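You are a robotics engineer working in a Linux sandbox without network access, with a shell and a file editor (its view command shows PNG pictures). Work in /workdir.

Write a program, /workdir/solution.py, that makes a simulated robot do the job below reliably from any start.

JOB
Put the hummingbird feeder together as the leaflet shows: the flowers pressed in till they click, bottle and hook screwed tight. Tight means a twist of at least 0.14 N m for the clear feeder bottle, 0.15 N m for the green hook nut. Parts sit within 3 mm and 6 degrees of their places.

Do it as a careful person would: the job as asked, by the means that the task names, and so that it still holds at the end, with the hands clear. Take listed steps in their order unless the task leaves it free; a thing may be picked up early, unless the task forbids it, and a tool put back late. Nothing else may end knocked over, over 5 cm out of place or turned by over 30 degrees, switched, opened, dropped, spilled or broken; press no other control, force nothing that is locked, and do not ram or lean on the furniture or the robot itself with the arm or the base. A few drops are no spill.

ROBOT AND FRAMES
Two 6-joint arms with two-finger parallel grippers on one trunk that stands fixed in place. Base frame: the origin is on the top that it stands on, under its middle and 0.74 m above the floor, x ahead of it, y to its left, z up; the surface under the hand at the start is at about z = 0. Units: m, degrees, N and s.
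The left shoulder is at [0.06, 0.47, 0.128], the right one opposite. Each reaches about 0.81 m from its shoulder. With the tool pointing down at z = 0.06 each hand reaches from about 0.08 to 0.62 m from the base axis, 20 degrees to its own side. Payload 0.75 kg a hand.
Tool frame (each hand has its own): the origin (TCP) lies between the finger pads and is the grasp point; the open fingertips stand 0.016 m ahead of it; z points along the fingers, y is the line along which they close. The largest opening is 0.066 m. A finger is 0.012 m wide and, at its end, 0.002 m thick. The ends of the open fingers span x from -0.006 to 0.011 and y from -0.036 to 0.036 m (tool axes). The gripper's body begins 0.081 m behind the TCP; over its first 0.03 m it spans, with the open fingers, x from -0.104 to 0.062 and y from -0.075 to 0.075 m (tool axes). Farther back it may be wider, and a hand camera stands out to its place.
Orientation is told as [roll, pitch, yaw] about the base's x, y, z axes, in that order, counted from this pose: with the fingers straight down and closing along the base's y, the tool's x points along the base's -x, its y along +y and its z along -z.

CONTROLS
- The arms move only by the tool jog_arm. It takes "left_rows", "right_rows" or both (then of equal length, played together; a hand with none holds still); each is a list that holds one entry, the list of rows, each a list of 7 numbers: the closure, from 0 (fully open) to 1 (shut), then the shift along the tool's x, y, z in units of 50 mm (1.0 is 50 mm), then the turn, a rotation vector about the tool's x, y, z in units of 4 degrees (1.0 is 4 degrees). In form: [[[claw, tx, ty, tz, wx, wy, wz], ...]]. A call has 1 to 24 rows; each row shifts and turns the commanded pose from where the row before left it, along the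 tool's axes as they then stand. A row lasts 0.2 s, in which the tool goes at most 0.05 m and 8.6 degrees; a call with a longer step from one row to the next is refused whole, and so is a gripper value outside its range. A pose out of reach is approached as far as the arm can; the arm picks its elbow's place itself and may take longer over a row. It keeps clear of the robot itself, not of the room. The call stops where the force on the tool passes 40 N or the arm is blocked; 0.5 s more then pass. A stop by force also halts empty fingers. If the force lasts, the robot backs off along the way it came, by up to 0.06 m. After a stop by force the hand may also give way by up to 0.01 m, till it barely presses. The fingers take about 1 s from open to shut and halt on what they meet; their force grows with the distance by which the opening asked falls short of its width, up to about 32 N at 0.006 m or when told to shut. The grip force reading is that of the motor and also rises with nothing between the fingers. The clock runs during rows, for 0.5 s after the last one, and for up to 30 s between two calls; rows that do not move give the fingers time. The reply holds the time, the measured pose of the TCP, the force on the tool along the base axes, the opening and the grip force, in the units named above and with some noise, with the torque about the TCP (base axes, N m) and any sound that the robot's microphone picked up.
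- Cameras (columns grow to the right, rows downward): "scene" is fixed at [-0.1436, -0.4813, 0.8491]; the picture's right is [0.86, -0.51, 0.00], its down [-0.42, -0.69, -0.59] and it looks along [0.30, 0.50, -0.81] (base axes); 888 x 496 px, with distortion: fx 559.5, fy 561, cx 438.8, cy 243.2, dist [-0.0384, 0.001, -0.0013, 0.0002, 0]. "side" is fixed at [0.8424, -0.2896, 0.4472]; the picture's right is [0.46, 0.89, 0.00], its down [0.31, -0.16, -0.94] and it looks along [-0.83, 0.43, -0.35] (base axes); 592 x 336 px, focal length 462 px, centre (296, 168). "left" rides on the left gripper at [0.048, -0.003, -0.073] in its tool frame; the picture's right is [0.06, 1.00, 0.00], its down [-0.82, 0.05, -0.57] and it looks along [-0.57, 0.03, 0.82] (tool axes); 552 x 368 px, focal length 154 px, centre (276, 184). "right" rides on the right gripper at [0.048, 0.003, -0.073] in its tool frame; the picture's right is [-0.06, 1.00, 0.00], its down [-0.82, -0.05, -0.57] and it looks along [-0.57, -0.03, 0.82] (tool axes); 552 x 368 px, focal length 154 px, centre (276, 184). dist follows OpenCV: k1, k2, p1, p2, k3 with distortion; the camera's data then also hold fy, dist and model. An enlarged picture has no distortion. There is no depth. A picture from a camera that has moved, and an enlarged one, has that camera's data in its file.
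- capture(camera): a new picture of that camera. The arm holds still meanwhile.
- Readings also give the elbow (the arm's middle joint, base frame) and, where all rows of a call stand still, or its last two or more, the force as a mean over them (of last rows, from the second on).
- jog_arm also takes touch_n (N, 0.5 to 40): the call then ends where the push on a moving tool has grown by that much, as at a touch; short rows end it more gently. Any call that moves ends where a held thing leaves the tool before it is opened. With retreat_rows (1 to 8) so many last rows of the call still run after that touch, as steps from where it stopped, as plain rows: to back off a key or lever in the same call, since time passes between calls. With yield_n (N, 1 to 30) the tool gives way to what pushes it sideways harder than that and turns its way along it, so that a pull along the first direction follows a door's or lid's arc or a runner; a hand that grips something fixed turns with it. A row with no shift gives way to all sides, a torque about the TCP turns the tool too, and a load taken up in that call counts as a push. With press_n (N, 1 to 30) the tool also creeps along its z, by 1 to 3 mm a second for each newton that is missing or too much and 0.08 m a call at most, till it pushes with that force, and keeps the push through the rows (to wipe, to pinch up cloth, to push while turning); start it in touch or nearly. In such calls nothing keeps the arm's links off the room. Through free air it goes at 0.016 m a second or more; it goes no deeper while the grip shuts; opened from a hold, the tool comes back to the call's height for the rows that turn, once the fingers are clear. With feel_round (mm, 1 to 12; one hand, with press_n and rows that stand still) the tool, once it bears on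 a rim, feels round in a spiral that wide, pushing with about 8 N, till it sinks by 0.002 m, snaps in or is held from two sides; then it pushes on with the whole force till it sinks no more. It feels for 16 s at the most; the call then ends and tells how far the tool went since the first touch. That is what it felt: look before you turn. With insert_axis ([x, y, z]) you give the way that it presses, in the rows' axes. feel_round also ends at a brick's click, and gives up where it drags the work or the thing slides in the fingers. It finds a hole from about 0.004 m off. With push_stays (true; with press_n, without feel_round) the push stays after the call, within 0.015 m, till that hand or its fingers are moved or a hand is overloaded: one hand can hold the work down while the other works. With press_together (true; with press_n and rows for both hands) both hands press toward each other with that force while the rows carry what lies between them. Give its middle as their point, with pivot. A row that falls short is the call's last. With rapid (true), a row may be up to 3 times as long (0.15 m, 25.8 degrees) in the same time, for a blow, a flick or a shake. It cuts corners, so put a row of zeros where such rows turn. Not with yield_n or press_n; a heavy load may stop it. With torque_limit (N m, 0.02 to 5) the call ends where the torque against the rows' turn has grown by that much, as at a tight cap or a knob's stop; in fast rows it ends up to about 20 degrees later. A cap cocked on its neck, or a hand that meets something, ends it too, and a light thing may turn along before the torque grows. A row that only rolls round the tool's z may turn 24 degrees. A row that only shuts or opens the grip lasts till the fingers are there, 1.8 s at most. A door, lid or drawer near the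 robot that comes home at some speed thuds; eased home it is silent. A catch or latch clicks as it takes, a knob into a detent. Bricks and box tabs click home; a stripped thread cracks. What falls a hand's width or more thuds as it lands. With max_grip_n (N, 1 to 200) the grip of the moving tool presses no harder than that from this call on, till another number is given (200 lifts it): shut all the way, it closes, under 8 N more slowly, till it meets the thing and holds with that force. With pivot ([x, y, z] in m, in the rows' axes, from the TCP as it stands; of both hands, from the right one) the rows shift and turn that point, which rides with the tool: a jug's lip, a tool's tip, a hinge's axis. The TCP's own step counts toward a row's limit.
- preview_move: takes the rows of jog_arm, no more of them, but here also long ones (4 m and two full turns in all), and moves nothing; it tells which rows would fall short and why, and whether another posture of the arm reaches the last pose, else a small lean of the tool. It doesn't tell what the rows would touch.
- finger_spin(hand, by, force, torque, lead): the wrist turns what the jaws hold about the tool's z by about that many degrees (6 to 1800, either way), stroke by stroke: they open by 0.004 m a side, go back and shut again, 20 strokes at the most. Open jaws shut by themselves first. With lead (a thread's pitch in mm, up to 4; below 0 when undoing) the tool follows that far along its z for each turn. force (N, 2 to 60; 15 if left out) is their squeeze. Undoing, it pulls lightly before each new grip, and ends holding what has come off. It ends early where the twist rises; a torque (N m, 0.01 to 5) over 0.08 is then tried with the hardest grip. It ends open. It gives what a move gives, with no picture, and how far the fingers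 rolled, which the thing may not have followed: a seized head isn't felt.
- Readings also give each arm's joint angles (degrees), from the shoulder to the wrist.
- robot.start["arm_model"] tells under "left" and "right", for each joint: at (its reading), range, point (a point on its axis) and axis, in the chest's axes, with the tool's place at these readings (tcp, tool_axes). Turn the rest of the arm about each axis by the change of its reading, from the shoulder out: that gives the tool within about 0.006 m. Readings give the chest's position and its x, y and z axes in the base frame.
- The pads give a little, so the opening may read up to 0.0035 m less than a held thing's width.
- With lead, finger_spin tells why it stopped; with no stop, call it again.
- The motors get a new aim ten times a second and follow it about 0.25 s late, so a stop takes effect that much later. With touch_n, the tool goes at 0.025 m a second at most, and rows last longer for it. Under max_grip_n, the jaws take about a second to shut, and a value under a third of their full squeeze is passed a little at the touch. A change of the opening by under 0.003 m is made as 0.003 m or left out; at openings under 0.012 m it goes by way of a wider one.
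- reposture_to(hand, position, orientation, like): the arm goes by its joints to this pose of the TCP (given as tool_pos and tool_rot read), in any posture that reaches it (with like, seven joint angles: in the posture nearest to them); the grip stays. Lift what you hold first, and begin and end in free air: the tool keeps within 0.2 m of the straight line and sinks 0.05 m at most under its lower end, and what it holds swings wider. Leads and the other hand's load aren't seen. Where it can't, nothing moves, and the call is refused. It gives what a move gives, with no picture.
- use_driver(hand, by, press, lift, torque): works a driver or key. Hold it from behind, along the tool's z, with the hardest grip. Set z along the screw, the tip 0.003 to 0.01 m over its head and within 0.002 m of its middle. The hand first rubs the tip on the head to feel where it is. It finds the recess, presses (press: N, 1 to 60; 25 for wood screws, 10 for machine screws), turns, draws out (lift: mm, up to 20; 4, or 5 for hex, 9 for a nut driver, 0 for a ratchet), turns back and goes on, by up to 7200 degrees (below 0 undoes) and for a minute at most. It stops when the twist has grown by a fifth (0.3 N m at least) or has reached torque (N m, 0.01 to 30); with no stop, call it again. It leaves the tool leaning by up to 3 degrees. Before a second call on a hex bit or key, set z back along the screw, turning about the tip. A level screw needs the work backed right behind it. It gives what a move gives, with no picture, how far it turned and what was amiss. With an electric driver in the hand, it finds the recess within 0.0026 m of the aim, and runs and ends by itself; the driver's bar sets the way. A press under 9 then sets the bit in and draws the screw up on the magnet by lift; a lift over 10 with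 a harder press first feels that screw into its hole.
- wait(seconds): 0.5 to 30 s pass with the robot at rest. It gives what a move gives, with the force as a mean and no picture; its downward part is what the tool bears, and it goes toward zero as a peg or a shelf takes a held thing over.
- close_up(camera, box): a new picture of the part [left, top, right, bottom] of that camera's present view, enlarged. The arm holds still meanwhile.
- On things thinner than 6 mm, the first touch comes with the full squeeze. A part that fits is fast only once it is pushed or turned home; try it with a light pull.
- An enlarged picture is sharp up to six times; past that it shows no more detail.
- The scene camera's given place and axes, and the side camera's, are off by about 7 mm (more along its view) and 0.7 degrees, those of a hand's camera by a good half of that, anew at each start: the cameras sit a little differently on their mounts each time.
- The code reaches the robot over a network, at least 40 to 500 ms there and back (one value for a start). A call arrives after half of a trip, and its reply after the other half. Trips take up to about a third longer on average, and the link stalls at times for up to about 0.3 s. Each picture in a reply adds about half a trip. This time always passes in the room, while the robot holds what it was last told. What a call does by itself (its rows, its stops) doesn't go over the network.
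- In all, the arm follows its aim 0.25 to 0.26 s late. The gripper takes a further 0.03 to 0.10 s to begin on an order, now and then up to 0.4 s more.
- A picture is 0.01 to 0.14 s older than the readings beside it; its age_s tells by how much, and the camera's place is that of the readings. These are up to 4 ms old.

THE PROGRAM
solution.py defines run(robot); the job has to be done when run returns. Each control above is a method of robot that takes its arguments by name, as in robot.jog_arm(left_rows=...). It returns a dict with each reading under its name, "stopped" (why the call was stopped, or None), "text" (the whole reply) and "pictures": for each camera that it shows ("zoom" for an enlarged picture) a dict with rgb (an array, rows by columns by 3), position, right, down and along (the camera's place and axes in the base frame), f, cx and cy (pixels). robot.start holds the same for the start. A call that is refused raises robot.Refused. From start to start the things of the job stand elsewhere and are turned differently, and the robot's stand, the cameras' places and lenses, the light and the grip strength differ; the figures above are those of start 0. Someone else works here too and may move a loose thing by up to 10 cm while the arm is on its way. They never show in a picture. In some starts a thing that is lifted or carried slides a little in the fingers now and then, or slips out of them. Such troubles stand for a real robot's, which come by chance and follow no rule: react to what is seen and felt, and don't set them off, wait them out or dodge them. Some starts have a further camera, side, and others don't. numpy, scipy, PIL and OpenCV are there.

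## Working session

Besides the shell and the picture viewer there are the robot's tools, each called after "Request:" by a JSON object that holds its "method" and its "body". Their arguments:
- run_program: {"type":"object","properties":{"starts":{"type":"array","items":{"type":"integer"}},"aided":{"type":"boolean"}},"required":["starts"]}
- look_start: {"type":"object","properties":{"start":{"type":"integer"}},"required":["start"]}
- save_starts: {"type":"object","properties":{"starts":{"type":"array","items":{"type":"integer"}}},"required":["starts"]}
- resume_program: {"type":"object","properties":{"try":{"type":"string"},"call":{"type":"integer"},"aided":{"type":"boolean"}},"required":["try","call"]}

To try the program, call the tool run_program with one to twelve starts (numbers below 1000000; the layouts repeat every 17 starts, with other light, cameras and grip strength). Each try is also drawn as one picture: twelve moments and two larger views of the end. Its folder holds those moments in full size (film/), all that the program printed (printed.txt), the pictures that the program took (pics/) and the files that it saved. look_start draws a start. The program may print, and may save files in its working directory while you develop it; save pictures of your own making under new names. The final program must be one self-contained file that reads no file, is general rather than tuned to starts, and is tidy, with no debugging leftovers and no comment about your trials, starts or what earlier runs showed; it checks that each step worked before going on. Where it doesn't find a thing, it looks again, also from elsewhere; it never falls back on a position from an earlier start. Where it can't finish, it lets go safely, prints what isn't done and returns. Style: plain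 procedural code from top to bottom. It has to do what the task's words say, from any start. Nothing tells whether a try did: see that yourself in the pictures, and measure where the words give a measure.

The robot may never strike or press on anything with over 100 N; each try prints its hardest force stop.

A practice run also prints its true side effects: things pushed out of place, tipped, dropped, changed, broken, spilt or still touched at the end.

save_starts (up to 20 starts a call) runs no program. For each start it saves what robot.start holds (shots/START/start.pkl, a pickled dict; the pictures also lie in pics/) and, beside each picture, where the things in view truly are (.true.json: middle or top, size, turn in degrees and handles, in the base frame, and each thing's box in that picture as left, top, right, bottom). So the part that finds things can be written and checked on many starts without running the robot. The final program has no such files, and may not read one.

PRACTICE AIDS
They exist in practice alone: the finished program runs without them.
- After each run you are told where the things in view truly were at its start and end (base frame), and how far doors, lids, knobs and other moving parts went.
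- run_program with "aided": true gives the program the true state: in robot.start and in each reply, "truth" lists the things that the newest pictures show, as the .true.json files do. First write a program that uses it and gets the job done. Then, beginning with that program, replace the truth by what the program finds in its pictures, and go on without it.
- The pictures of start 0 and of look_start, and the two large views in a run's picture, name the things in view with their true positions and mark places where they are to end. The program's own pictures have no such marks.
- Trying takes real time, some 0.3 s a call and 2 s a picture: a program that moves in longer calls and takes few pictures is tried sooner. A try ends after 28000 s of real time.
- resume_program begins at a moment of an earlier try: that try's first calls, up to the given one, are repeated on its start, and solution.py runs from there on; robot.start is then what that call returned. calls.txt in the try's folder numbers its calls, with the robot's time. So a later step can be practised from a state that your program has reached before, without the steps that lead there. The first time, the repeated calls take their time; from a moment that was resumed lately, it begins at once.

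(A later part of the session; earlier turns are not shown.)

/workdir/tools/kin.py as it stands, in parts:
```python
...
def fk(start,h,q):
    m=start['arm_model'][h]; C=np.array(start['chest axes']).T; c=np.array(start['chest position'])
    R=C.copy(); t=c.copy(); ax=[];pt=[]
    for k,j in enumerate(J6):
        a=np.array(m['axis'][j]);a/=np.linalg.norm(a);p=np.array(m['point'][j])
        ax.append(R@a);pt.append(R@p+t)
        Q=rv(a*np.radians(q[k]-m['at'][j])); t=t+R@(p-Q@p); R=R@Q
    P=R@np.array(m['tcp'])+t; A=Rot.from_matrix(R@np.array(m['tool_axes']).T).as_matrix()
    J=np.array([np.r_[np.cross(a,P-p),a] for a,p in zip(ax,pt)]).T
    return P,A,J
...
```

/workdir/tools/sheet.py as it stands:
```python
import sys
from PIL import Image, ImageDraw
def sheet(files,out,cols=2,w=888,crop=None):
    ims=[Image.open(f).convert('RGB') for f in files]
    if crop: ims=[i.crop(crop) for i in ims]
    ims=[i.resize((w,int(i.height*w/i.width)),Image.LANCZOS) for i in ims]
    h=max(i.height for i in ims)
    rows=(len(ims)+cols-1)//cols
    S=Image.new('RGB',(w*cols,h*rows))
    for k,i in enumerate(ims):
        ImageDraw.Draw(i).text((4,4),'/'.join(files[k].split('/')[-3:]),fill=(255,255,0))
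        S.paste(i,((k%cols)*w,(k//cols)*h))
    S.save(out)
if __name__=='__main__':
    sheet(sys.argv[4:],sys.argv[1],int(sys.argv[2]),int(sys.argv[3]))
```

View /workdir/pics/a.png

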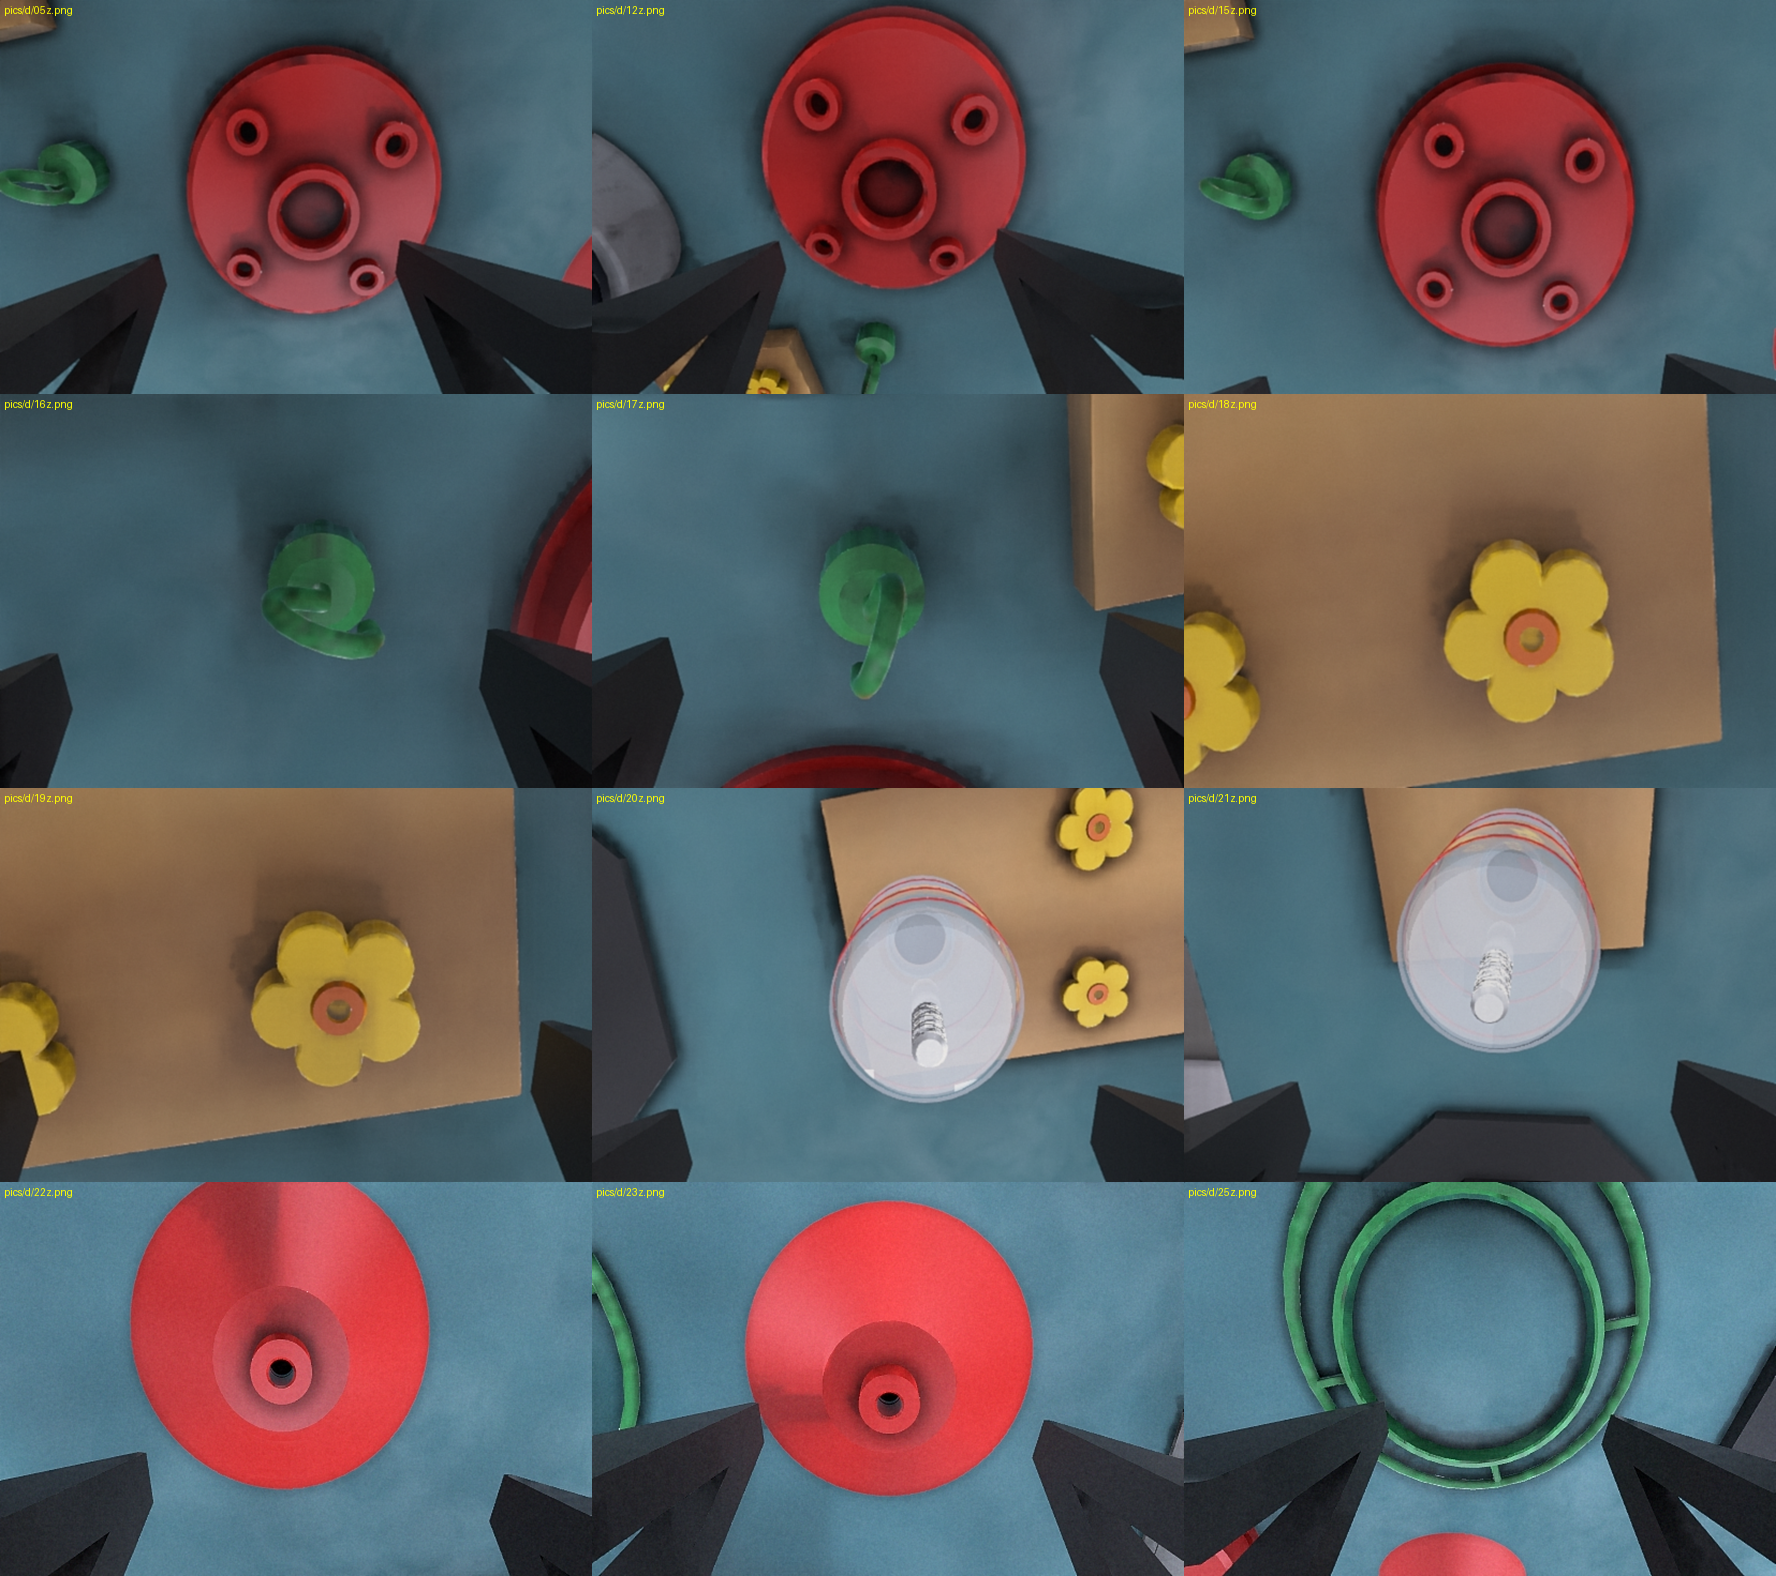

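View /workdir/pics/b.png

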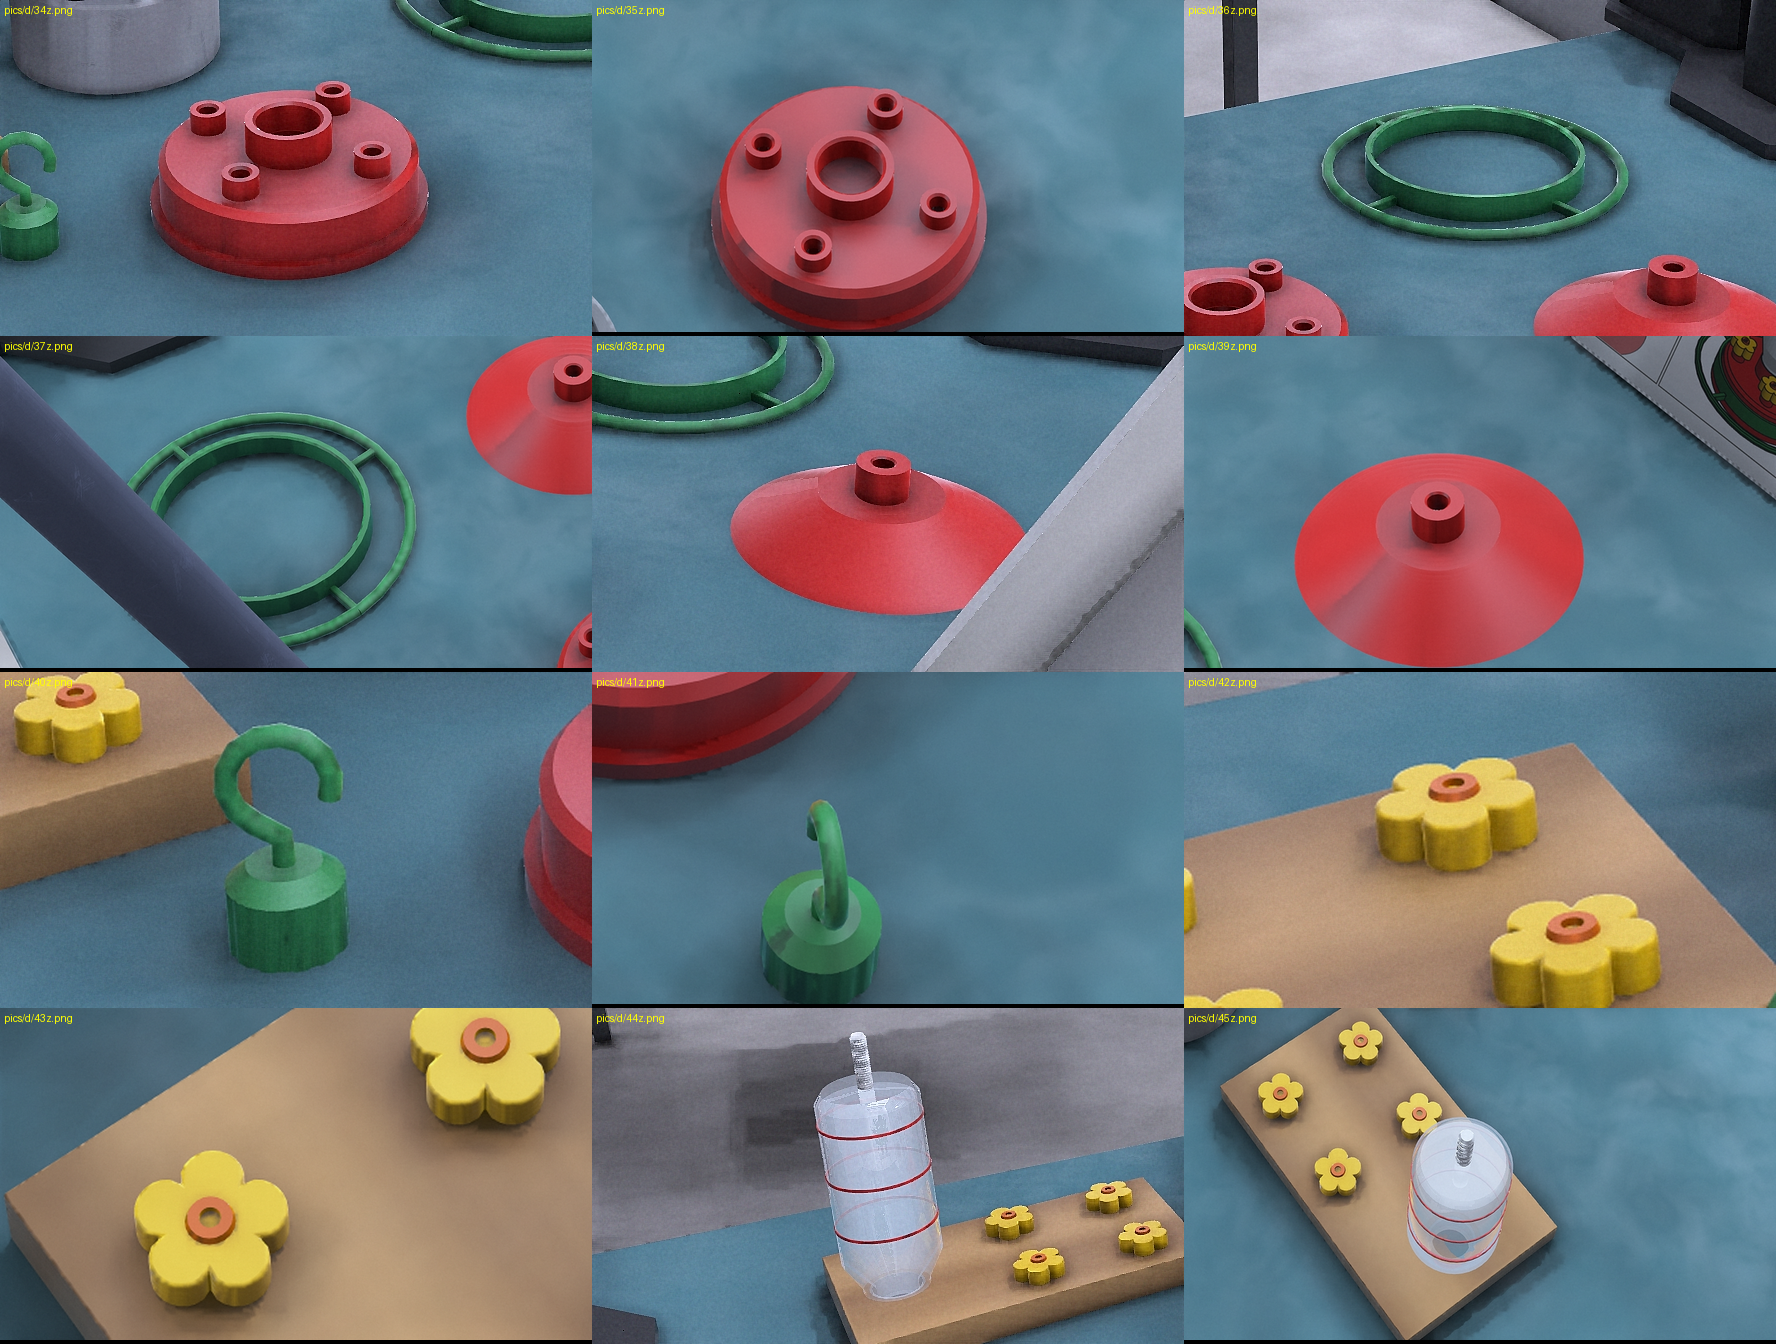

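```bash
mkdir -p /workdir/src; cd /workdir; cat > src/00_head.py <<'EOF'
import time

import cv2
import numpy as np
from scipy.spatial.transform import Rotation

MM = 0.001
UP = np.array([0.0, 0.0, 1.0])
DOWNWARD = np.diag([-1.0, 1.0, -1.0])
HANDS = ("left", "right")


# ---------------------------------------------------------------- geometry

def turn(vector):
    """Rotation matrix of a rotation vector in radians."""
    return Rotation.from_rotvec(vector).as_matrix()


def turn_of(matrix):
    return Rotation.from_matrix(matrix).as_rotvec()


def spin(degrees):
    return turn(UP * np.radians(degrees))


def unit(v):
    return v / np.maximum(np.linalg.norm(v, axis=-1, keepdims=True), 1e-12)


def size(v):
    return float(np.linalg.norm(v))


def swing(a, b):
    """Shortest rotation that takes direction a to direction b."""
    axis = np.cross(a, b)
    return turn(unit(axis) * np.arctan2(size(axis), float(np.dot(a, b))))


def angle_between(a, b):
    return float(np.degrees(np.arctan2(size(np.cross(a, b)), np.dot(a, b))))


def heading(v):
    return float(np.degrees(np.arctan2(v[1], v[0])))


def bearing(degrees):
    return spin(degrees)[:, 0]


def wrap(degrees, period=360.0):
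    return (degrees + period / 2) % period - period / 2


def pose(position=(0.0, 0.0, 0.0), rotation=None):
    t = np.eye(4)
    t[:3, 3] = position
    if rotation is not None:
        t[:3, :3] = rotation
    return t


def inverse(t):
    return pose(-t[:3, :3].T @ t[:3, 3], t[:3, :3].T)


def place(t, points):
    return np.asarray(points, float) @ t[:3, :3].T + t[:3, 3]


def shifted(t, by):
    return pose(t[:3, 3] + by, t[:3, :3])


def yaw_of(t):
    return heading((swing(t[:3, 2], UP) @ t[:3, :3])[:, 0])


def upright(t):
    return pose(t[:3, 3], spin(yaw_of(t)))

EOF
cat > src/20_vision.py <<'EOF'

# ---------------------------------------------------------------- pictures

def view_of(picture, camera=None):
    """A picture with its camera's pose (x right, y down, z along) and colour-balanced pixels."""
    if camera is None:
        axes = np.array([picture["right"], picture["down"], picture["along"]], float).T
        camera = pose(picture["position"], Rotation.from_matrix(axes).as_matrix())
    rgb = cv2.GaussianBlur(picture["rgb"].astype(np.float32), (0, 0), 0.8)
    return {"camera": camera, "rgb": rgb, "f": picture["f"], "fy": picture.get("fy", picture["f"]),
            "centre": np.array([picture["cx"], picture["cy"]]) - 0.5,
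            "k1": float(picture["dist"][0]) if picture.get("dist") is not None else 0.0,
            "balance": np.ones(3, np.float32), "maps": {}}


def project(view, points):
    """Pixels and depths of points."""
    p = place(inverse(view["camera"]), points)
    xy = p[..., :2] / np.maximum(p[..., 2:], 1e-3)
    xy = xy * (1 + view["k1"] * np.minimum((xy ** 2).sum(-1, keepdims=True), 2.0))
    return xy * [view["f"], view["fy"]] + view["centre"], p[..., 2]


def ray(view, pixel):
    xy = (np.asarray(pixel, float) - view["centre"]) / [view["f"], view["fy"]]
    xy = xy / (1 + view["k1"] * (xy ** 2).sum(-1, keepdims=True))
    return unit(np.concatenate([xy, np.ones(xy.shape[:-1] + (1,))], -1) @ view["camera"][:3, :3].T)


def at_height(view, pixel, z):
    eye, d = view["camera"][:3, 3], ray(view, pixel)
    return eye + d * ((z - eye[2]) / np.minimum(d[..., 2:], -1e-3))


def sample(image, pixels):
    flat = pixels.reshape(-1, 2).astype(np.float32)
    padded = np.concatenate([flat, np.zeros((-len(flat) % 512, 2), np.float32)]).reshape(-1, 512, 2)
    values = cv2.remap(image, padded, None, cv2.INTER_LINEAR, borderMode=cv2.BORDER_REPLICATE)
    return values.reshape((-1,) + image.shape[2:])[:len(flat)].reshape(pixels.shape[:-1] + image.shape[2:])


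def inside(view, pixels, margin=2):
    h, w = view["rgb"].shape[:2]
    return (pixels >= margin).all(-1) & (pixels[..., 0] < w - 1 - margin) & (pixels[..., 1] < h - 1 - margin)


def ramp(x, low, high):
    return np.clip((x - low) / (high - low), 0, 1)


def colour(view, name):
    """How much each pixel looks like that colour, from 0 to 1."""
    if name not in view["maps"]:
        r, g, b = np.moveaxis(view["rgb"] * view["balance"], -1, 0)
        total = r + g + b + 20
        if name == "red":
            m = ramp((r - g) / total, 0.02, 0.14) * ramp((r - 2 * g + b) / np.maximum(r - g, 5), 0.35, 0.65)
        elif name == "green":
            m = ramp((g - b) / total, 0.0, 0.06) * ramp((g - r) / total, 0.03, 0.10)
        elif name == "yellow":
            m = ramp((g - b) / total, 0.17, 0.25) * ramp((r - g) / total, -0.05, -0.01)
        elif name == "orange":
            m = ramp((r - g) / total, 0.14, 0.20) * ramp((g - b) / total, 0.02, 0.07)
        elif name == "wood":
            m = ramp((r - b) / total, 0.08, 0.16) * ramp((g - b) / total, 0.03, 0.07)
        elif name == "table":
            m = ramp((b - r) / total, 0.04, 0.09) * ramp((g - r) / total, 0.03, 0.07) * ramp((g - b) / total, 0.06, 0.0)
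        elif name == "pale":
            low, high = np.minimum(np.minimum(r, g), b), np.maximum(np.maximum(r, g), b)
            m = ramp(low / (high + 5), 0.66, 0.80) * ramp(low, 55, 85)
        else:
            low, high = np.minimum(np.minimum(r, g), b), np.maximum(np.maximum(r, g), b)
            m = ramp(high, 75, 55) * ramp(high - low, 24, 14)
        view["maps"][name] = m.astype(np.float32)
    return view["maps"][name]


# ---------------------------------------------------------------- fitting a shape to a picture

def blocked(shape, eye, ends, shrink):
    """Which straight lines from the eye to the ends (in the shape's frame) pass through its solids."""
    x, y, z0, z1, outer, inner = shape["solids"].T
    d = ends - eye
    dz = np.where(np.abs(d[:, 2:]) < 1e-9, 1e-9, d[:, 2:])
    ta, tb = (z0 + shrink - eye[2]) / dz, (z1 - shrink - eye[2]) / dz
    t0, t1 = np.maximum(np.minimum(ta, tb), 0), np.minimum(np.maximum(ta, tb), 1)
    ox, oy, dx, dy = eye[0] - x, eye[1] - y, d[:, :1], d[:, 1:2]
    nearest = np.clip(-(ox * dx + oy * dy) / np.maximum(dx * dx + dy * dy, 1e-12), t0, np.maximum(t0, t1))
    least, first, last = [np.hypot(ox + dx * t, oy + dy * t) for t in (nearest, t0, t1)]
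    return ((t1 > t0) & (least < outer - shrink) & (np.maximum(first, last) > inner + shrink)).any(1)


def outline(shape, where, view, others=()):
    """The shape's edges as this view shows them: points, tangents, and on which side the background lies."""
    eye = place(inverse(where), view["camera"][:3, 3])
    middle, along, offset = shape["edges"][:, :3], shape["edges"][:, 3:6], shape["edges"][:, 6:7]
    across = unit(np.cross(along, middle - eye))
    points = middle + offset * across
    sight = unit(points - eye)
    seen = ~blocked(shape, eye, points - sight * 0.6 * MM, 0.3 * MM)
    seen &= np.linalg.norm(np.cross(along, sight), axis=1) > 0.25
    solid = [blocked(shape, eye, points + sight * 0.3 + across * side * 1.0 * MM * (1 + 0.3 / size(eye)), 0.0)
             for side in (1, -1)]
    world = place(where, points)
    for other, other_where in others:
        back = inverse(other_where)
        seen &= ~blocked(other, place(back, view["camera"][:3, 3]), place(back, world - sight @ where[:3, :3].T * 2 * MM),
                         -0.7 * MM)
    pixels, depth = project(view, world)
    seen &= inside(view, pixels, 3) & (depth > 0.01)
    if "fingers" in view:
        seen &= sample(view["fingers"], pixels) < 0.5
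    side = solid[1].astype(float) - solid[0]
    return points[seen], along[seen], across[seen], side[seen], np.flatnonzero(seen)


def edge_lines(view, where, points, along, across):
    """Each edge point's pixel, its normal in the picture and the pixels to a metre along that normal."""
    pixels = project(view, place(where, points))[0]
    tangent = unit(project(view, place(where, points + along * 1e-4))[0] - pixels)
    normal = np.stack([-tangent[:, 1], tangent[:, 0]], 1)
    scale = ((project(view, place(where, points + across * 1e-4))[0] - pixels) * normal).sum(1) / 1e-4
    return pixels, normal * np.sign(scale)[:, None], np.abs(scale)


def nearest_edges(view, shape, pixels, normal, side, reach, by_colour):
    """For each edge point: how many pixels along its normal the likeliest edge lies, and how clear it is."""
    half = int(np.clip(np.ceil(reach.max()), 3, 40))
    steps = np.arange(-half - 1, half + 2)[None, :] * np.maximum(reach / half, 0.7)[:, None]
    line = pixels[:, None] + normal[:, None] * steps[..., None]
    beside = np.stack([-normal[:, 1], normal[:, 0]], 1)[:, None] * 1.5
    if by_colour:
        profile = sum(sample(colour(view, shape["colour"]), line + beside * k) for k in (-1, 0, 1)) / 3
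        strength = np.maximum((profile[:, :-2] - profile[:, 2:]) * side[:, None], 0) * 4
    else:
        if "root" not in view["maps"]:
            view["maps"]["root"] = np.sqrt(view["rgb"] + 10)
        profile = sum(sample(view["maps"]["root"], line + beside * k) for k in (-1, 0, 1)) / 3
        strength = np.linalg.norm(profile[:, :-2] - profile[:, 2:], axis=-1) * 1.6
    valid = inside(view, line[:, 1:-1])
    if "fingers" in view:
        valid &= sample(view["fingers"], line[:, 1:-1]) < 0.5
    mid, before, after = strength[:, 1:-1], strength[:, :-2], strength[:, 2:]
    peak = (mid >= before) & (mid > after) & valid[:, 1:-1] & (mid > 0.3)
    shift = 0.5 * (before - after) / np.minimum(before - 2 * mid + after, -1e-6)
    spots = steps[:, 2:-2] + np.clip(shift, -0.5, 0.5) * (steps[:, 1:2] - steps[:, :1])
    merit = peak * np.minimum(mid, 2.0) * np.exp(-2.0 * (spots / np.maximum(reach, 2.5)[:, None]) ** 2)
    best = (np.arange(len(pixels)), merit.argmax(1))
    return spots[best], np.minimum(mid[best], 1.0) * peak[best]


def nudge(where, step):
    return pose(where[:3, 3] + step[:3], turn(step[3:]) @ where[:3, :3])


def fit(shape, where, view, stages, slack=(0.02, 0.02, 0.02, 4.0, 4.0, 30.0), others=(), prior=None):
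    """Move the shape till its edges lie on the picture's. Returns its pose and the share of edges that match.

    A stage is (search reach, whether only the colour's outline is used); slack tells how far the pose may be from
    the prior, in metres along and degrees about the axes of the view's frame.
    """
    prior = where if prior is None else prior
    stiff = 1 / np.r_[slack[:3], np.radians(slack[3:])]
    share = 0.0
    for reach, by_colour in stages:
        points, along, across, side, _ = outline(shape, where, view, others)
        if by_colour:
            points, along, across, side = [a[side != 0] for a in (points, along, across, side)]
        if len(points) < 12:
            return where, 0.0
        for _ in range(4):
            pixels, normal, scale = edge_lines(view, where, points, along, across)
            gap, clear = nearest_edges(view, shape, pixels, normal, side, reach * scale, by_colour)
            slopes = np.stack([((project(view, place(nudge(where, e * 1e-5), points))[0] - pixels) * normal).sum(1)
                               for e in np.eye(6)], 1) / 1e-5
            off = np.r_[prior[:3, 3] - where[:3, 3], turn_of(prior[:3, :3] @ where[:3, :3].T)]
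            spread = np.maximum(0.35 * reach * scale, 0.7)
            step = np.zeros(6)
            for width in (2.5, 1.5, 1.0):
                weight = clear / (1 + ((gap - slopes @ step) / (spread * width)) ** 2) ** 2 / spread ** 2 * 0.1
                step = np.linalg.solve(slopes.T @ (slopes * weight[:, None]) + np.diag(stiff ** 2),
                                       slopes.T @ (gap * weight) + stiff ** 2 * off)
            where = nudge(where, step)
        share = float(np.mean((clear > 0.4) & (np.abs(gap - slopes @ step) < np.maximum(0.3 * MM * scale, 0.9))))
    return where, share


def edge_support(shape, where, view, others=()):
    """Mean clearness of the picture's edges right on the shape's edges."""
    points, along, across, side, _ = outline(shape, where, view, others)
    if len(points) < 12:
        return 0.0
    pixels, normal, scale = edge_lines(view, where, points, along, across)
    gap, clear = nearest_edges(view, shape, pixels, normal, side, 1.5 * MM * scale, False)
    return float(np.mean(clear * np.exp(-(gap / np.maximum(0.9 * MM * scale, 1.0)) ** 2)))

EOF
cat > tools/models0.py <<'EOF'
def rim(radius, z, x=0.0, y=0.0, thick=0.0, arc=(0.0, 360.0), pitch=2.5):
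    count = max(int(np.radians(arc[1] - arc[0]) * radius / pitch), int((arc[1] - arc[0]) / 15))
    a = np.radians(np.linspace(*arc, count, endpoint=False) + 1.0)
    rows = np.stack([(x + radius * np.cos(a)) * MM, (y + radius * np.sin(a)) * MM, z * MM + 0 * a,
                     -np.sin(a), np.cos(a), 0 * a, thick * MM + 0 * a], 1)
    return np.vstack([rows, rows * [1, 1, 1, 1, 1, 1, -1]]) if thick else rows
def rod(a, b, radius, count):
    a, b = np.array(a, float) * MM, np.array(b, float) * MM
    return np.array([np.r_[a + (b - a) * (k + 0.5) / count, unit(b - a), side * radius * MM]
                     for k in range(count) for side in (1, -1)])
def mk(edges,solids,col): return dict(edges=np.vstack(edges),solids=np.array(solids,float)*MM,colour=col,groups=np.concatenate([[i]*len(e) for i,e in enumerate(edges)]))
# parametric, with fixed sample counts so that parameters can be differentiated
def crim(r,z,n,x=0,y=0,thick=0,arc=(0,360)):
    a = np.radians(np.linspace(*arc, n, endpoint=False) + 1.0)
    rows = np.stack([(x + r * np.cos(a)) * MM, (y + r * np.sin(a)) * MM, z * MM + 0 * a,-np.sin(a), np.cos(a), 0 * a, thick * MM + 0 * a], 1)
    return np.vstack([rows, rows * [1, 1, 1, 1, 1, 1, -1]]) if thick else rows
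def dish(p):
    E=[crim(58,0,120),crim(58,p['zf'],120),crim(p['rb'],p['zb'],120),crim(p['rt'],p['zt'],120),crim(p['rc'],40,50),crim(p['rci'],40,50),crim(p['rc'],p['zt'],50),rod((0,0,p['zf']),(0,0,p['zb']),p['rb'],6),rod((0,0,p['zt']),(0,0,40),p['rc'],5)]
    S=[(0,0,0,p['zf'],58,-1),(0,0,0,p['zb'],p['rb'],-1),(0,0,0,p['zt'],p['rt'],-1),(0,0,0,40,p['rc'],p['rci'])]
    for k in range(4):
        x,y=p['d']*np.cos(k*np.pi/2+np.pi/4),p['d']*np.sin(k*np.pi/2+np.pi/4)
        E+=[crim(p['rs'],p['zs'],24,x,y),crim(p['rsi'],p['zs'],20,x,y),crim(p['rs'],p['zt'],24,x,y),rod((x,y,p['zt']),(x,y,p['zs']),p['rs'],3)]
        S+=[(x,y,0,p['zs'],p['rs'],p['rsi'])]
    return mk(E,S,'red')
P={'dish':dict(zf=5,rb=54.5,zb=24,rt=52,zt=27,rc=18.5,rci=15,d=40,rs=7.5,rsi=4.5,zs=36)}
def ring(p):
    E=[crim(p['ro'],p['h'],120),crim(p['ri'],p['h'],120),crim(p['ro'],0,120),crim(p['ri'],0,120),crim(p['R'],p['zp'],120,thick=p['t'])]
    for k in range(4):
        d=np.array([np.cos(k*np.pi/2),np.sin(k*np.pi/2),0]); z=np.array([0,0,p['zk']])
        E.append(rod(d*(p['ro']+2)+z,d*(p['R']-5)+z,p['ts'],6))
    S=[(0,0,0,p['h'],p['ro'],p['ri']),(0,0,p['zp']-p['t']*.7,p['zp']+p['t']*.7,p['R']+p['t']*.75,p['R']-p['t']*.75)]
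    return mk(E,S,'green')
P['ring']=dict(ro=60,ri=56,h=14,R=79,zp=3,t=3.4,ts=2.5,zk=3)
def roof(p):
    E=[crim(p['R'],0,150),crim(p['rf'],p['zf'],50),crim(p['rb'],34,40),crim(p['rb'],p['zf'],40),crim(p['rh'],34,24),rod((0,0,p['zf']),(0,0,34),p['rb'],5)]
    S=[(0,0,0,34,p['rb'],p['rh'])]+[(0,0,-0.5,p['zf']*k/8+0.01,p['R']+(p['rf']-p['R'])*k/8,p['rh']) for k in range(9)]
    return mk(E,S,'red')
P['roof']=dict(R=62,rf=26,zf=22,rb=11,rh=5)
def flower(p):
    E=[crim(p['ro'],17,30),crim(p['rh'],17,16),crim(p['rob'],p['zt'],30)];S=[(0,0,8,17,p['ro'],p['rh']),(0,0,8,p['zt'],p['d'],-1)]
    for k in range(5):
        a=72*k+p['a'];x,y=p['d']*np.cos(np.radians(a)),p['d']*np.sin(np.radians(a))
        E+=[crim(p['r'],p['zt'],20,x,y,arc=(a-90,a+90)),crim(p['r'],8,20,x,y,arc=(a-90,a+90)),rod((x,y,8),(x,y,p['zt']),p['r'],4)];S+=[(x,y,8,p['zt'],p['r'],-1)]
    return mk(E,S,'yellow')
P['flower']=dict(ro=4.2,rob=4.6,rh=1.8,zt=15.5,d=8.3,r=5.5,a=0)
def nut(p):
    E=[crim(p['r'],0,50),crim(p['r'],p['z1'],50),crim(p['r2'],p['z2'],30),rod((0,0,0),(0,0,p['z1']),p['r'],8)]
    a=np.radians(np.linspace(-10,200,24)); 
    for s in (1,-1): E.append(np.stack([(p['R']*np.cos(a))*MM,0*a,(p['zc']+p['R']*np.sin(a))*MM,-np.sin(a),0*a,np.cos(a),s*p['t']*MM+0*a],1))
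    S=[(0,0,0,p['z1'],p['r'],-1),(0,0,0,p['z2'],p['r2'],-1)]
    for b in np.radians(np.linspace(-15,250,30)): S.append((p['R']*np.cos(b),0,p['zc']+p['R']*np.sin(b)-1.5,p['zc']+p['R']*np.sin(b)+1.5,1.7,-1))
    return mk(E,S,'green')
P['nut']=dict(r=12.5,z1=15,r2=7.5,z2=19,R=11,zc=38.5,t=2.5)
def bottle(p):
    E=[crim(p['rr'],p['z1'],70,thick=p['t']),crim(p['rr'],p['z2'],70,thick=p['t']),crim(p['rr'],p['z3'],70,thick=p['t']),crim(p['r'],p['zs'],70),crim(p['rt'],p['zt'],60),crim(p['r'],p['zb'],70),crim(p['rs'],160,20),rod((0,0,p['zb']),(0,0,p['zs']),p['r'],30),rod((0,0,p['zt']),(0,0,160),p['rs'],10)]
    S=[(0,0,p['zb'],p['zs'],p['r'],-1),(0,0,p['zb'],p['zt'],p['rt'],-1),(0,0,0,160,p['rs'],-1)]
    return mk(E,S,'pale')
P['bottle']=dict(rr=25.5,t=.7,z1=54,z2=84,z3=114,r=25.3,zs=127,rt=21,zt=134,zb=36,rs=3.7)
MAKE=dict(dish=dish,ring=ring,roof=roof,flower=flower,nut=nut,bottle=bottle)
def draw(shape,where,view,img=None,col=(255,255,255),others=(),k=2):
    if img is None: img=cv2.resize(np.clip(view['rgb'],0,255).astype(np.uint8),None,fx=k,fy=k,interpolation=cv2.INTER_CUBIC)
    pts,al,ac,side,_=outline(shape,where,view,others); px=project(view,place(where,pts))[0]
    for q,sd in zip(px,side): cv2.circle(img,(int((q[0]+.5)*k),int((q[1]+.5)*k)),1,(0,255,255) if sd else col,-1)
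    return img
EOF
cat > tools/calib.py <<'EOF'
import pickle,sys
from PIL import Image
for f in ('src/00_head.py','src/20_vision.py','tools/models0.py'): exec(open(f).read())
np.set_printoptions(precision=2,suppress=True,linewidth=200)
s,LOG=pickle.load(open('runs/006_start0/log.pkl','rb'))
T={}
for t in s['truth']: T.setdefault(t['name'].split()[-1],[]).append(t)
name=sys.argv[1]; p=dict(P[name]); free=[k for k in p if k not in sys.argv[2:]]
items=[]
for i,e in enumerate(LOG):
    if e['tag']!=name: continue
    v=view_of(e['zoom']); t=T[name][2 if name=='flower' and i<30 else 0]
    w=pose([t['centre'][0],t['centre'][1],max(0,t['foot_top_z'][0])],spin(t['yaw']))
    m=MAKE[name](p)
    if i<34: v['fingers']=cv2.dilate(cv2.morphologyEx(colour(v,'dark'),cv2.MORPH_OPEN,np.ones((15,15))),np.ones((7,7)))
    # crude start: best shift by colour overlap
    best=None
    pts=m['edges'][:,:3]
    for dx in np.arange(-.024,.025,.002):
        for dy in np.arange(-.024,.025,.002):
            px=project(v,place(shifted(w,[dx,dy,0]),pts))[0]; sc=sample(colour(v,m['colour']),px).mean()-1e-1*np.hypot(dx,dy)
            if best is None or sc>best[0]: best=(sc,dx,dy)
    w=shifted(w,[best[1],best[2],0])
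    sl=(.02,.02,.01,3,3,20) if i<34 else (.02,.02,.01,.5,.5,20)
    if name in('flower','nut'):
        per=72 if name=='flower' else 360
        c=[fit(m,w@pose(rotation=spin(a)),v,[(.004,True),(.002,True),(.001,False)],sl) for a in np.arange(0,per,per/6)]
        w=max(c,key=lambda x:x[1])[0]
    else: w,sh=fit(m,w,v,[(.012,True),(.005,True),(.002,True)],sl)
    if name in('dish','ring'):
        w=max((w@pose(rotation=spin(a)) for a in np.arange(-45,45,1.5)),key=lambda x:edge_support(m,x,v))
    w,sh=fit(m,w,v,[(.002,False),(.0012,False)],sl)
    items.append([i,v,w,sl,w.copy()])
for it in range(10):
    m=MAKE[name](p); n=len(free); H=np.zeros((n,n)); g=np.zeros(n); reach=.002 if it<4 else .001
    for item in items:
        i,v,w,sl,w0=item
        w,sh=fit(m,w,v,[(reach,False)],sl,prior=pose(w[:3,3],spin(yaw_of(w)))); item[2]=w
        pts,al,ac,side,idx=outline(m,w,v); px,nr,sc=edge_lines(v,w,pts,al,ac)
        gap,cl=nearest_edges(v,m,px,nr,side,reach*sc,False)
        Jp=np.stack([((project(v,place(nudge(w,e*1e-5),pts))[0]-px)*nr).sum(1) for e in np.eye(6)],1)/1e-5
        Jm=[]
        for k in free:
            q=dict(p);q[k]+=.01;e=MAKE[name](q)['edges'][idx]; Jm.append(((project(v,place(w,e[:,:3]+e[:,6:7]*ac))[0]-px)*nr).sum(1)/.01)
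        Jm=np.array(Jm).T; sp=np.maximum(.35*reach*sc,.7); W=cl/(1+(gap/sp)**2)**2/sp**2*(1 if i<34 else 4)
        A=Jp.T@(Jp*W[:,None])+np.diag(1/np.r_[sl[:3],np.radians(sl[3:])]**2)*10; B=Jp.T@(Jm*W[:,None])
        H+=Jm.T@(Jm*W[:,None])-B.T@np.linalg.solve(A,B); g+=Jm.T@(gap*W)-B.T@np.linalg.solve(A,Jp.T@(gap*W))
        if it==9:
            t=T[name][2 if name=='flower' and i<30 else 0]
            print(i,'share %.2f'%sh,'pos',w[:3,3]*1000,'axis deg',np.degrees(w[:2,2]),'yaw %.1f'%yaw_of(w))
    d=np.linalg.solve(H+np.eye(n)*1,g)
    for k,x in zip(free,d): p[k]+=1.3*x
print({k:round(x,2) for k,x in p.items()})
pickle.dump([(i,w) for i,v,w,_,_ in items],open(f'pics/fit_{name}.pkl','wb'))
ims=[draw(MAKE[name](p),w,v) for i,v,w,_,_ in (items[:2]+items[-2:])]
ims=[cv2.resize(x,(888,int(888*x.shape[0]/x.shape[1])),interpolation=cv2.INTER_AREA) for x in ims]
S=Image.new('RGB',(1776,1100))
for k,x in enumerate(ims): S.paste(Image.fromarray(x),((k%2)*888,(k//2)*592))
S.save('pics/a.png')
EOF
time python3 tools/calib.py dish
```

```text
5 share 0.85 pos [177.65  20.14 -11.53] axis deg [-3.64 -0.27] yaw -97.4
6 share 0.84 pos [177.08  22.59 -11.46] axis deg [-3.53 -0.27] yaw -97.4
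7 share 0.83 pos [175.08  24.12 -11.3 ] axis deg [-3.6  -0.32] yaw -97.4
8 share 0.81 pos [171.95  23.21 -11.31] axis deg [-3.53 -0.39] yaw -97.4
9 share 0.83 pos [174.97  24.22 -11.39] axis deg [-3.57 -0.34] yaw -97.4
10 share 0.85 pos [177.48  20.09 -11.67] axis deg [-3.67 -0.26] yaw -97.4
11 share 0.80 pos [174.89  17.88 -11.42] axis deg [-3.49 -0.13] yaw -97.5
12 share 0.81 pos [172.42  17.28 -11.44] axis deg [-3.35 -0.22] yaw -97.3
13 share 0.84 pos [176.41  19.67 -11.6 ] axis deg [-3.63 -0.26] yaw -97.3
14 share 0.86 pos [179.49  20.79 -11.42] axis deg [-3.69 -0.27] yaw -97.8
15 share 0.84 pos [183.39  22.86 -11.02] axis deg [-3.55 -0.24] yaw -98.5
26 share 0.93 pos [159.89   8.89   5.91] axis deg [0.37 1.85] yaw -98.6
27 share 0.91 pos [163.01  11.7    5.64] axis deg [0.54 1.7 ] yaw -98.6
28 share 0.86 pos [167.42  11.39   5.66] axis deg [0.58 1.56] yaw -98.7
29 share 0.91 pos [170.34   6.78   5.56] axis deg [0.41 1.39] yaw -98.7
30 share 0.84 pos [167.6   11.41   5.62] axis deg [0.51 1.56] yaw -98.6
31 share 0.93 pos [159.88   8.8    5.52] axis deg [0.4  1.83] yaw -98.7
32 share 0.91 pos [160.     3.35   5.41] axis deg [0.21 1.72] yaw -98.7
33 share 0.95 pos [158.68   5.09   5.79] axis deg [0.39 1.81] yaw -99.0
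34 share 0.96 pos [167.91  10.26   3.44] axis deg [ 0.   -0.08] yaw -98.8
35 share 0.95 pos [148.61  11.61   0.7 ] axis deg [ 0.77 -0.14] yaw -98.3
{'zf': np.float64(5.98), 'rb': np.float64(54.04), 'zb': np.float64(23.03), 'rt': np.float64(50.94), 'zt': np.float64(26.06), 'rc': np.float64(18.02), 'rci': np.float64(14.65), 'd': np.float64(38.98), 'rs': np.float64(7.53), 'rsi': np.float64(4.67), 'zs': np.float64(35.01)}
real	0m10.677s
user	0m10.201s
sys	0m0.332s
```

View /workdir/pics/a.png

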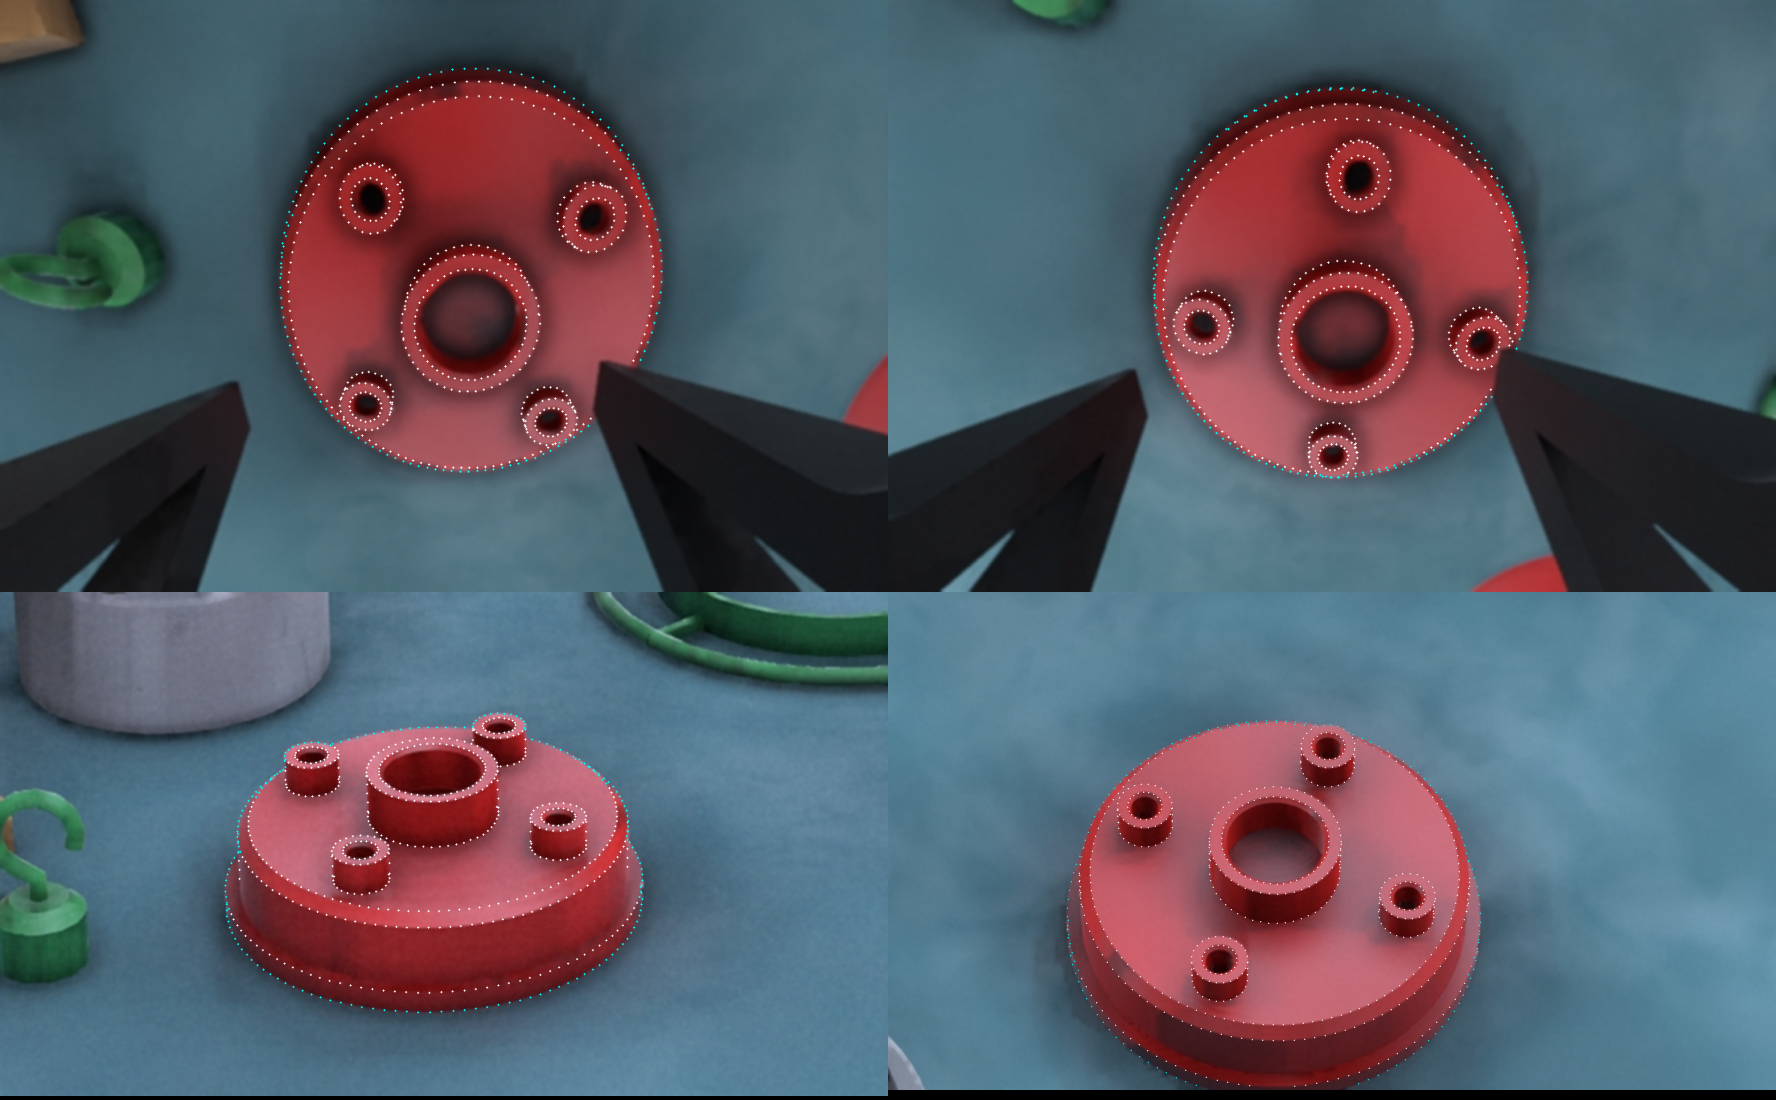

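```bash
cd /workdir; sed -i 's/round(x,2) for/round(float(x),2) for/' tools/calib.py; python3 tools/calib.py ring R; cp pics/a.png pics/a1.png; python3 tools/calib.py roof R; cp pics/a.png pics/a2.png; python3 tools/calib.py flower a d; cp pics/a.png pics/a3.png; python3 tools/calib.py nut r; cp pics/a.png pics/a4.png; python3 tools/calib.py bottle rr t; cp pics/a.png pics/a5.png; python3 tools/sheet.py pics/a.png 2 1000 pics/a[1-4].png
```

```text
24 share 0.71 pos [ 28.95 212.96   4.89] axis deg [1.17 1.35] yaw -72.2
25 share 0.72 pos [ 30.74 214.86   4.91] axis deg [2.76 1.33] yaw -76.8
36 share 0.87 pos [ 38.28 217.14   2.11] axis deg [-0.   -0.11] yaw -76.5
37 share 0.61 pos [ 19.45 216.45   2.49] axis deg [0.68 0.01] yaw -76.1
{'ro': 58.62, 'ri': 55.69, 'h': 14.11, 'R': 79.0, 'zp': 3.19, 't': 3.04, 'ts': 2.77, 'zk': 2.71}
22 share 0.99 pos [221.86 201.97   1.92] axis deg [0.05 1.86] yaw -90.7
23 share 0.95 pos [229.19 205.33   2.68] axis deg [0.03 1.35] yaw -90.9
38 share 0.81 pos [217.54 212.46  -3.2 ] axis deg [-0.04 -0.02] yaw -94.3
39 share 0.90 pos [211.69 218.   -13.75] axis deg [ 0.79 -0.08] yaw -98.5
{'R': 62.0, 'rf': 26.44, 'zf': 20.29, 'rb': 11.19, 'rh': 4.39}
18 share 0.96 pos [  82.37 -109.59    2.09] axis deg [-1.17 -0.35] yaw -11.1
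19 share 0.32 pos [  74.78 -113.24    1.18] axis deg [-0.16 -0.27] yaw -46.7
42 share 0.36 pos [  19.53 -125.25    8.94] axis deg [0.02 0.  ] yaw -97.0
43 share 0.96 pos [  -5.88 -130.97   25.75] axis deg [0.08 0.08] yaw -84.6
{'ro': 3.98, 'rob': 4.4, 'rh': 1.84, 'zt': 15.3, 'd': 8.3, 'r': 5.59, 'a': 0.0}
16 share 0.79 pos [157.69 -88.19 -10.61] axis deg [-2.85 -0.12] yaw 67.8
17 share 0.81 pos [155.51 -84.3   -9.41] axis deg [-2.89 -0.37] yaw -112.2
40 share 0.93 pos [146.21 -96.42   1.86] axis deg [ 0.04 -0.09] yaw 66.1
41 share 0.89 pos [129.83 -96.94   2.73] axis deg [ 0.32 -0.17] yaw 68.6
{'r': 12.5, 'z1': 14.88, 'r2': 7.99, 'z2': 18.99, 'R': 10.77, 'zc': 37.97, 't': 2.31}
20 share 0.79 pos [  72.6  -237.33   -6.61] axis deg [-3.31 -0.81] yaw -89.0
21 share 0.66 pos [  67.32 -245.4    -6.63] axis deg [-2.89  1.52] yaw -86.2
44 share 0.61 pos [  54.39 -252.56    5.64] axis deg [ 0.08 -0.07] yaw -90.2
45 share 0.80 pos [  38.51 -252.36    4.74] axis deg [ 0.79 -0.21] yaw -80.2
{'rr': 25.5, 't': 0.7, 'z1': 54.59, 'z2': 84.41, 'z3': 114.39, 'r': 26.03, 'zs': 127.41, 'rt': 21.95, 'zt': 133.34, 'zb': 35.13, 'rs': 3.95}
```

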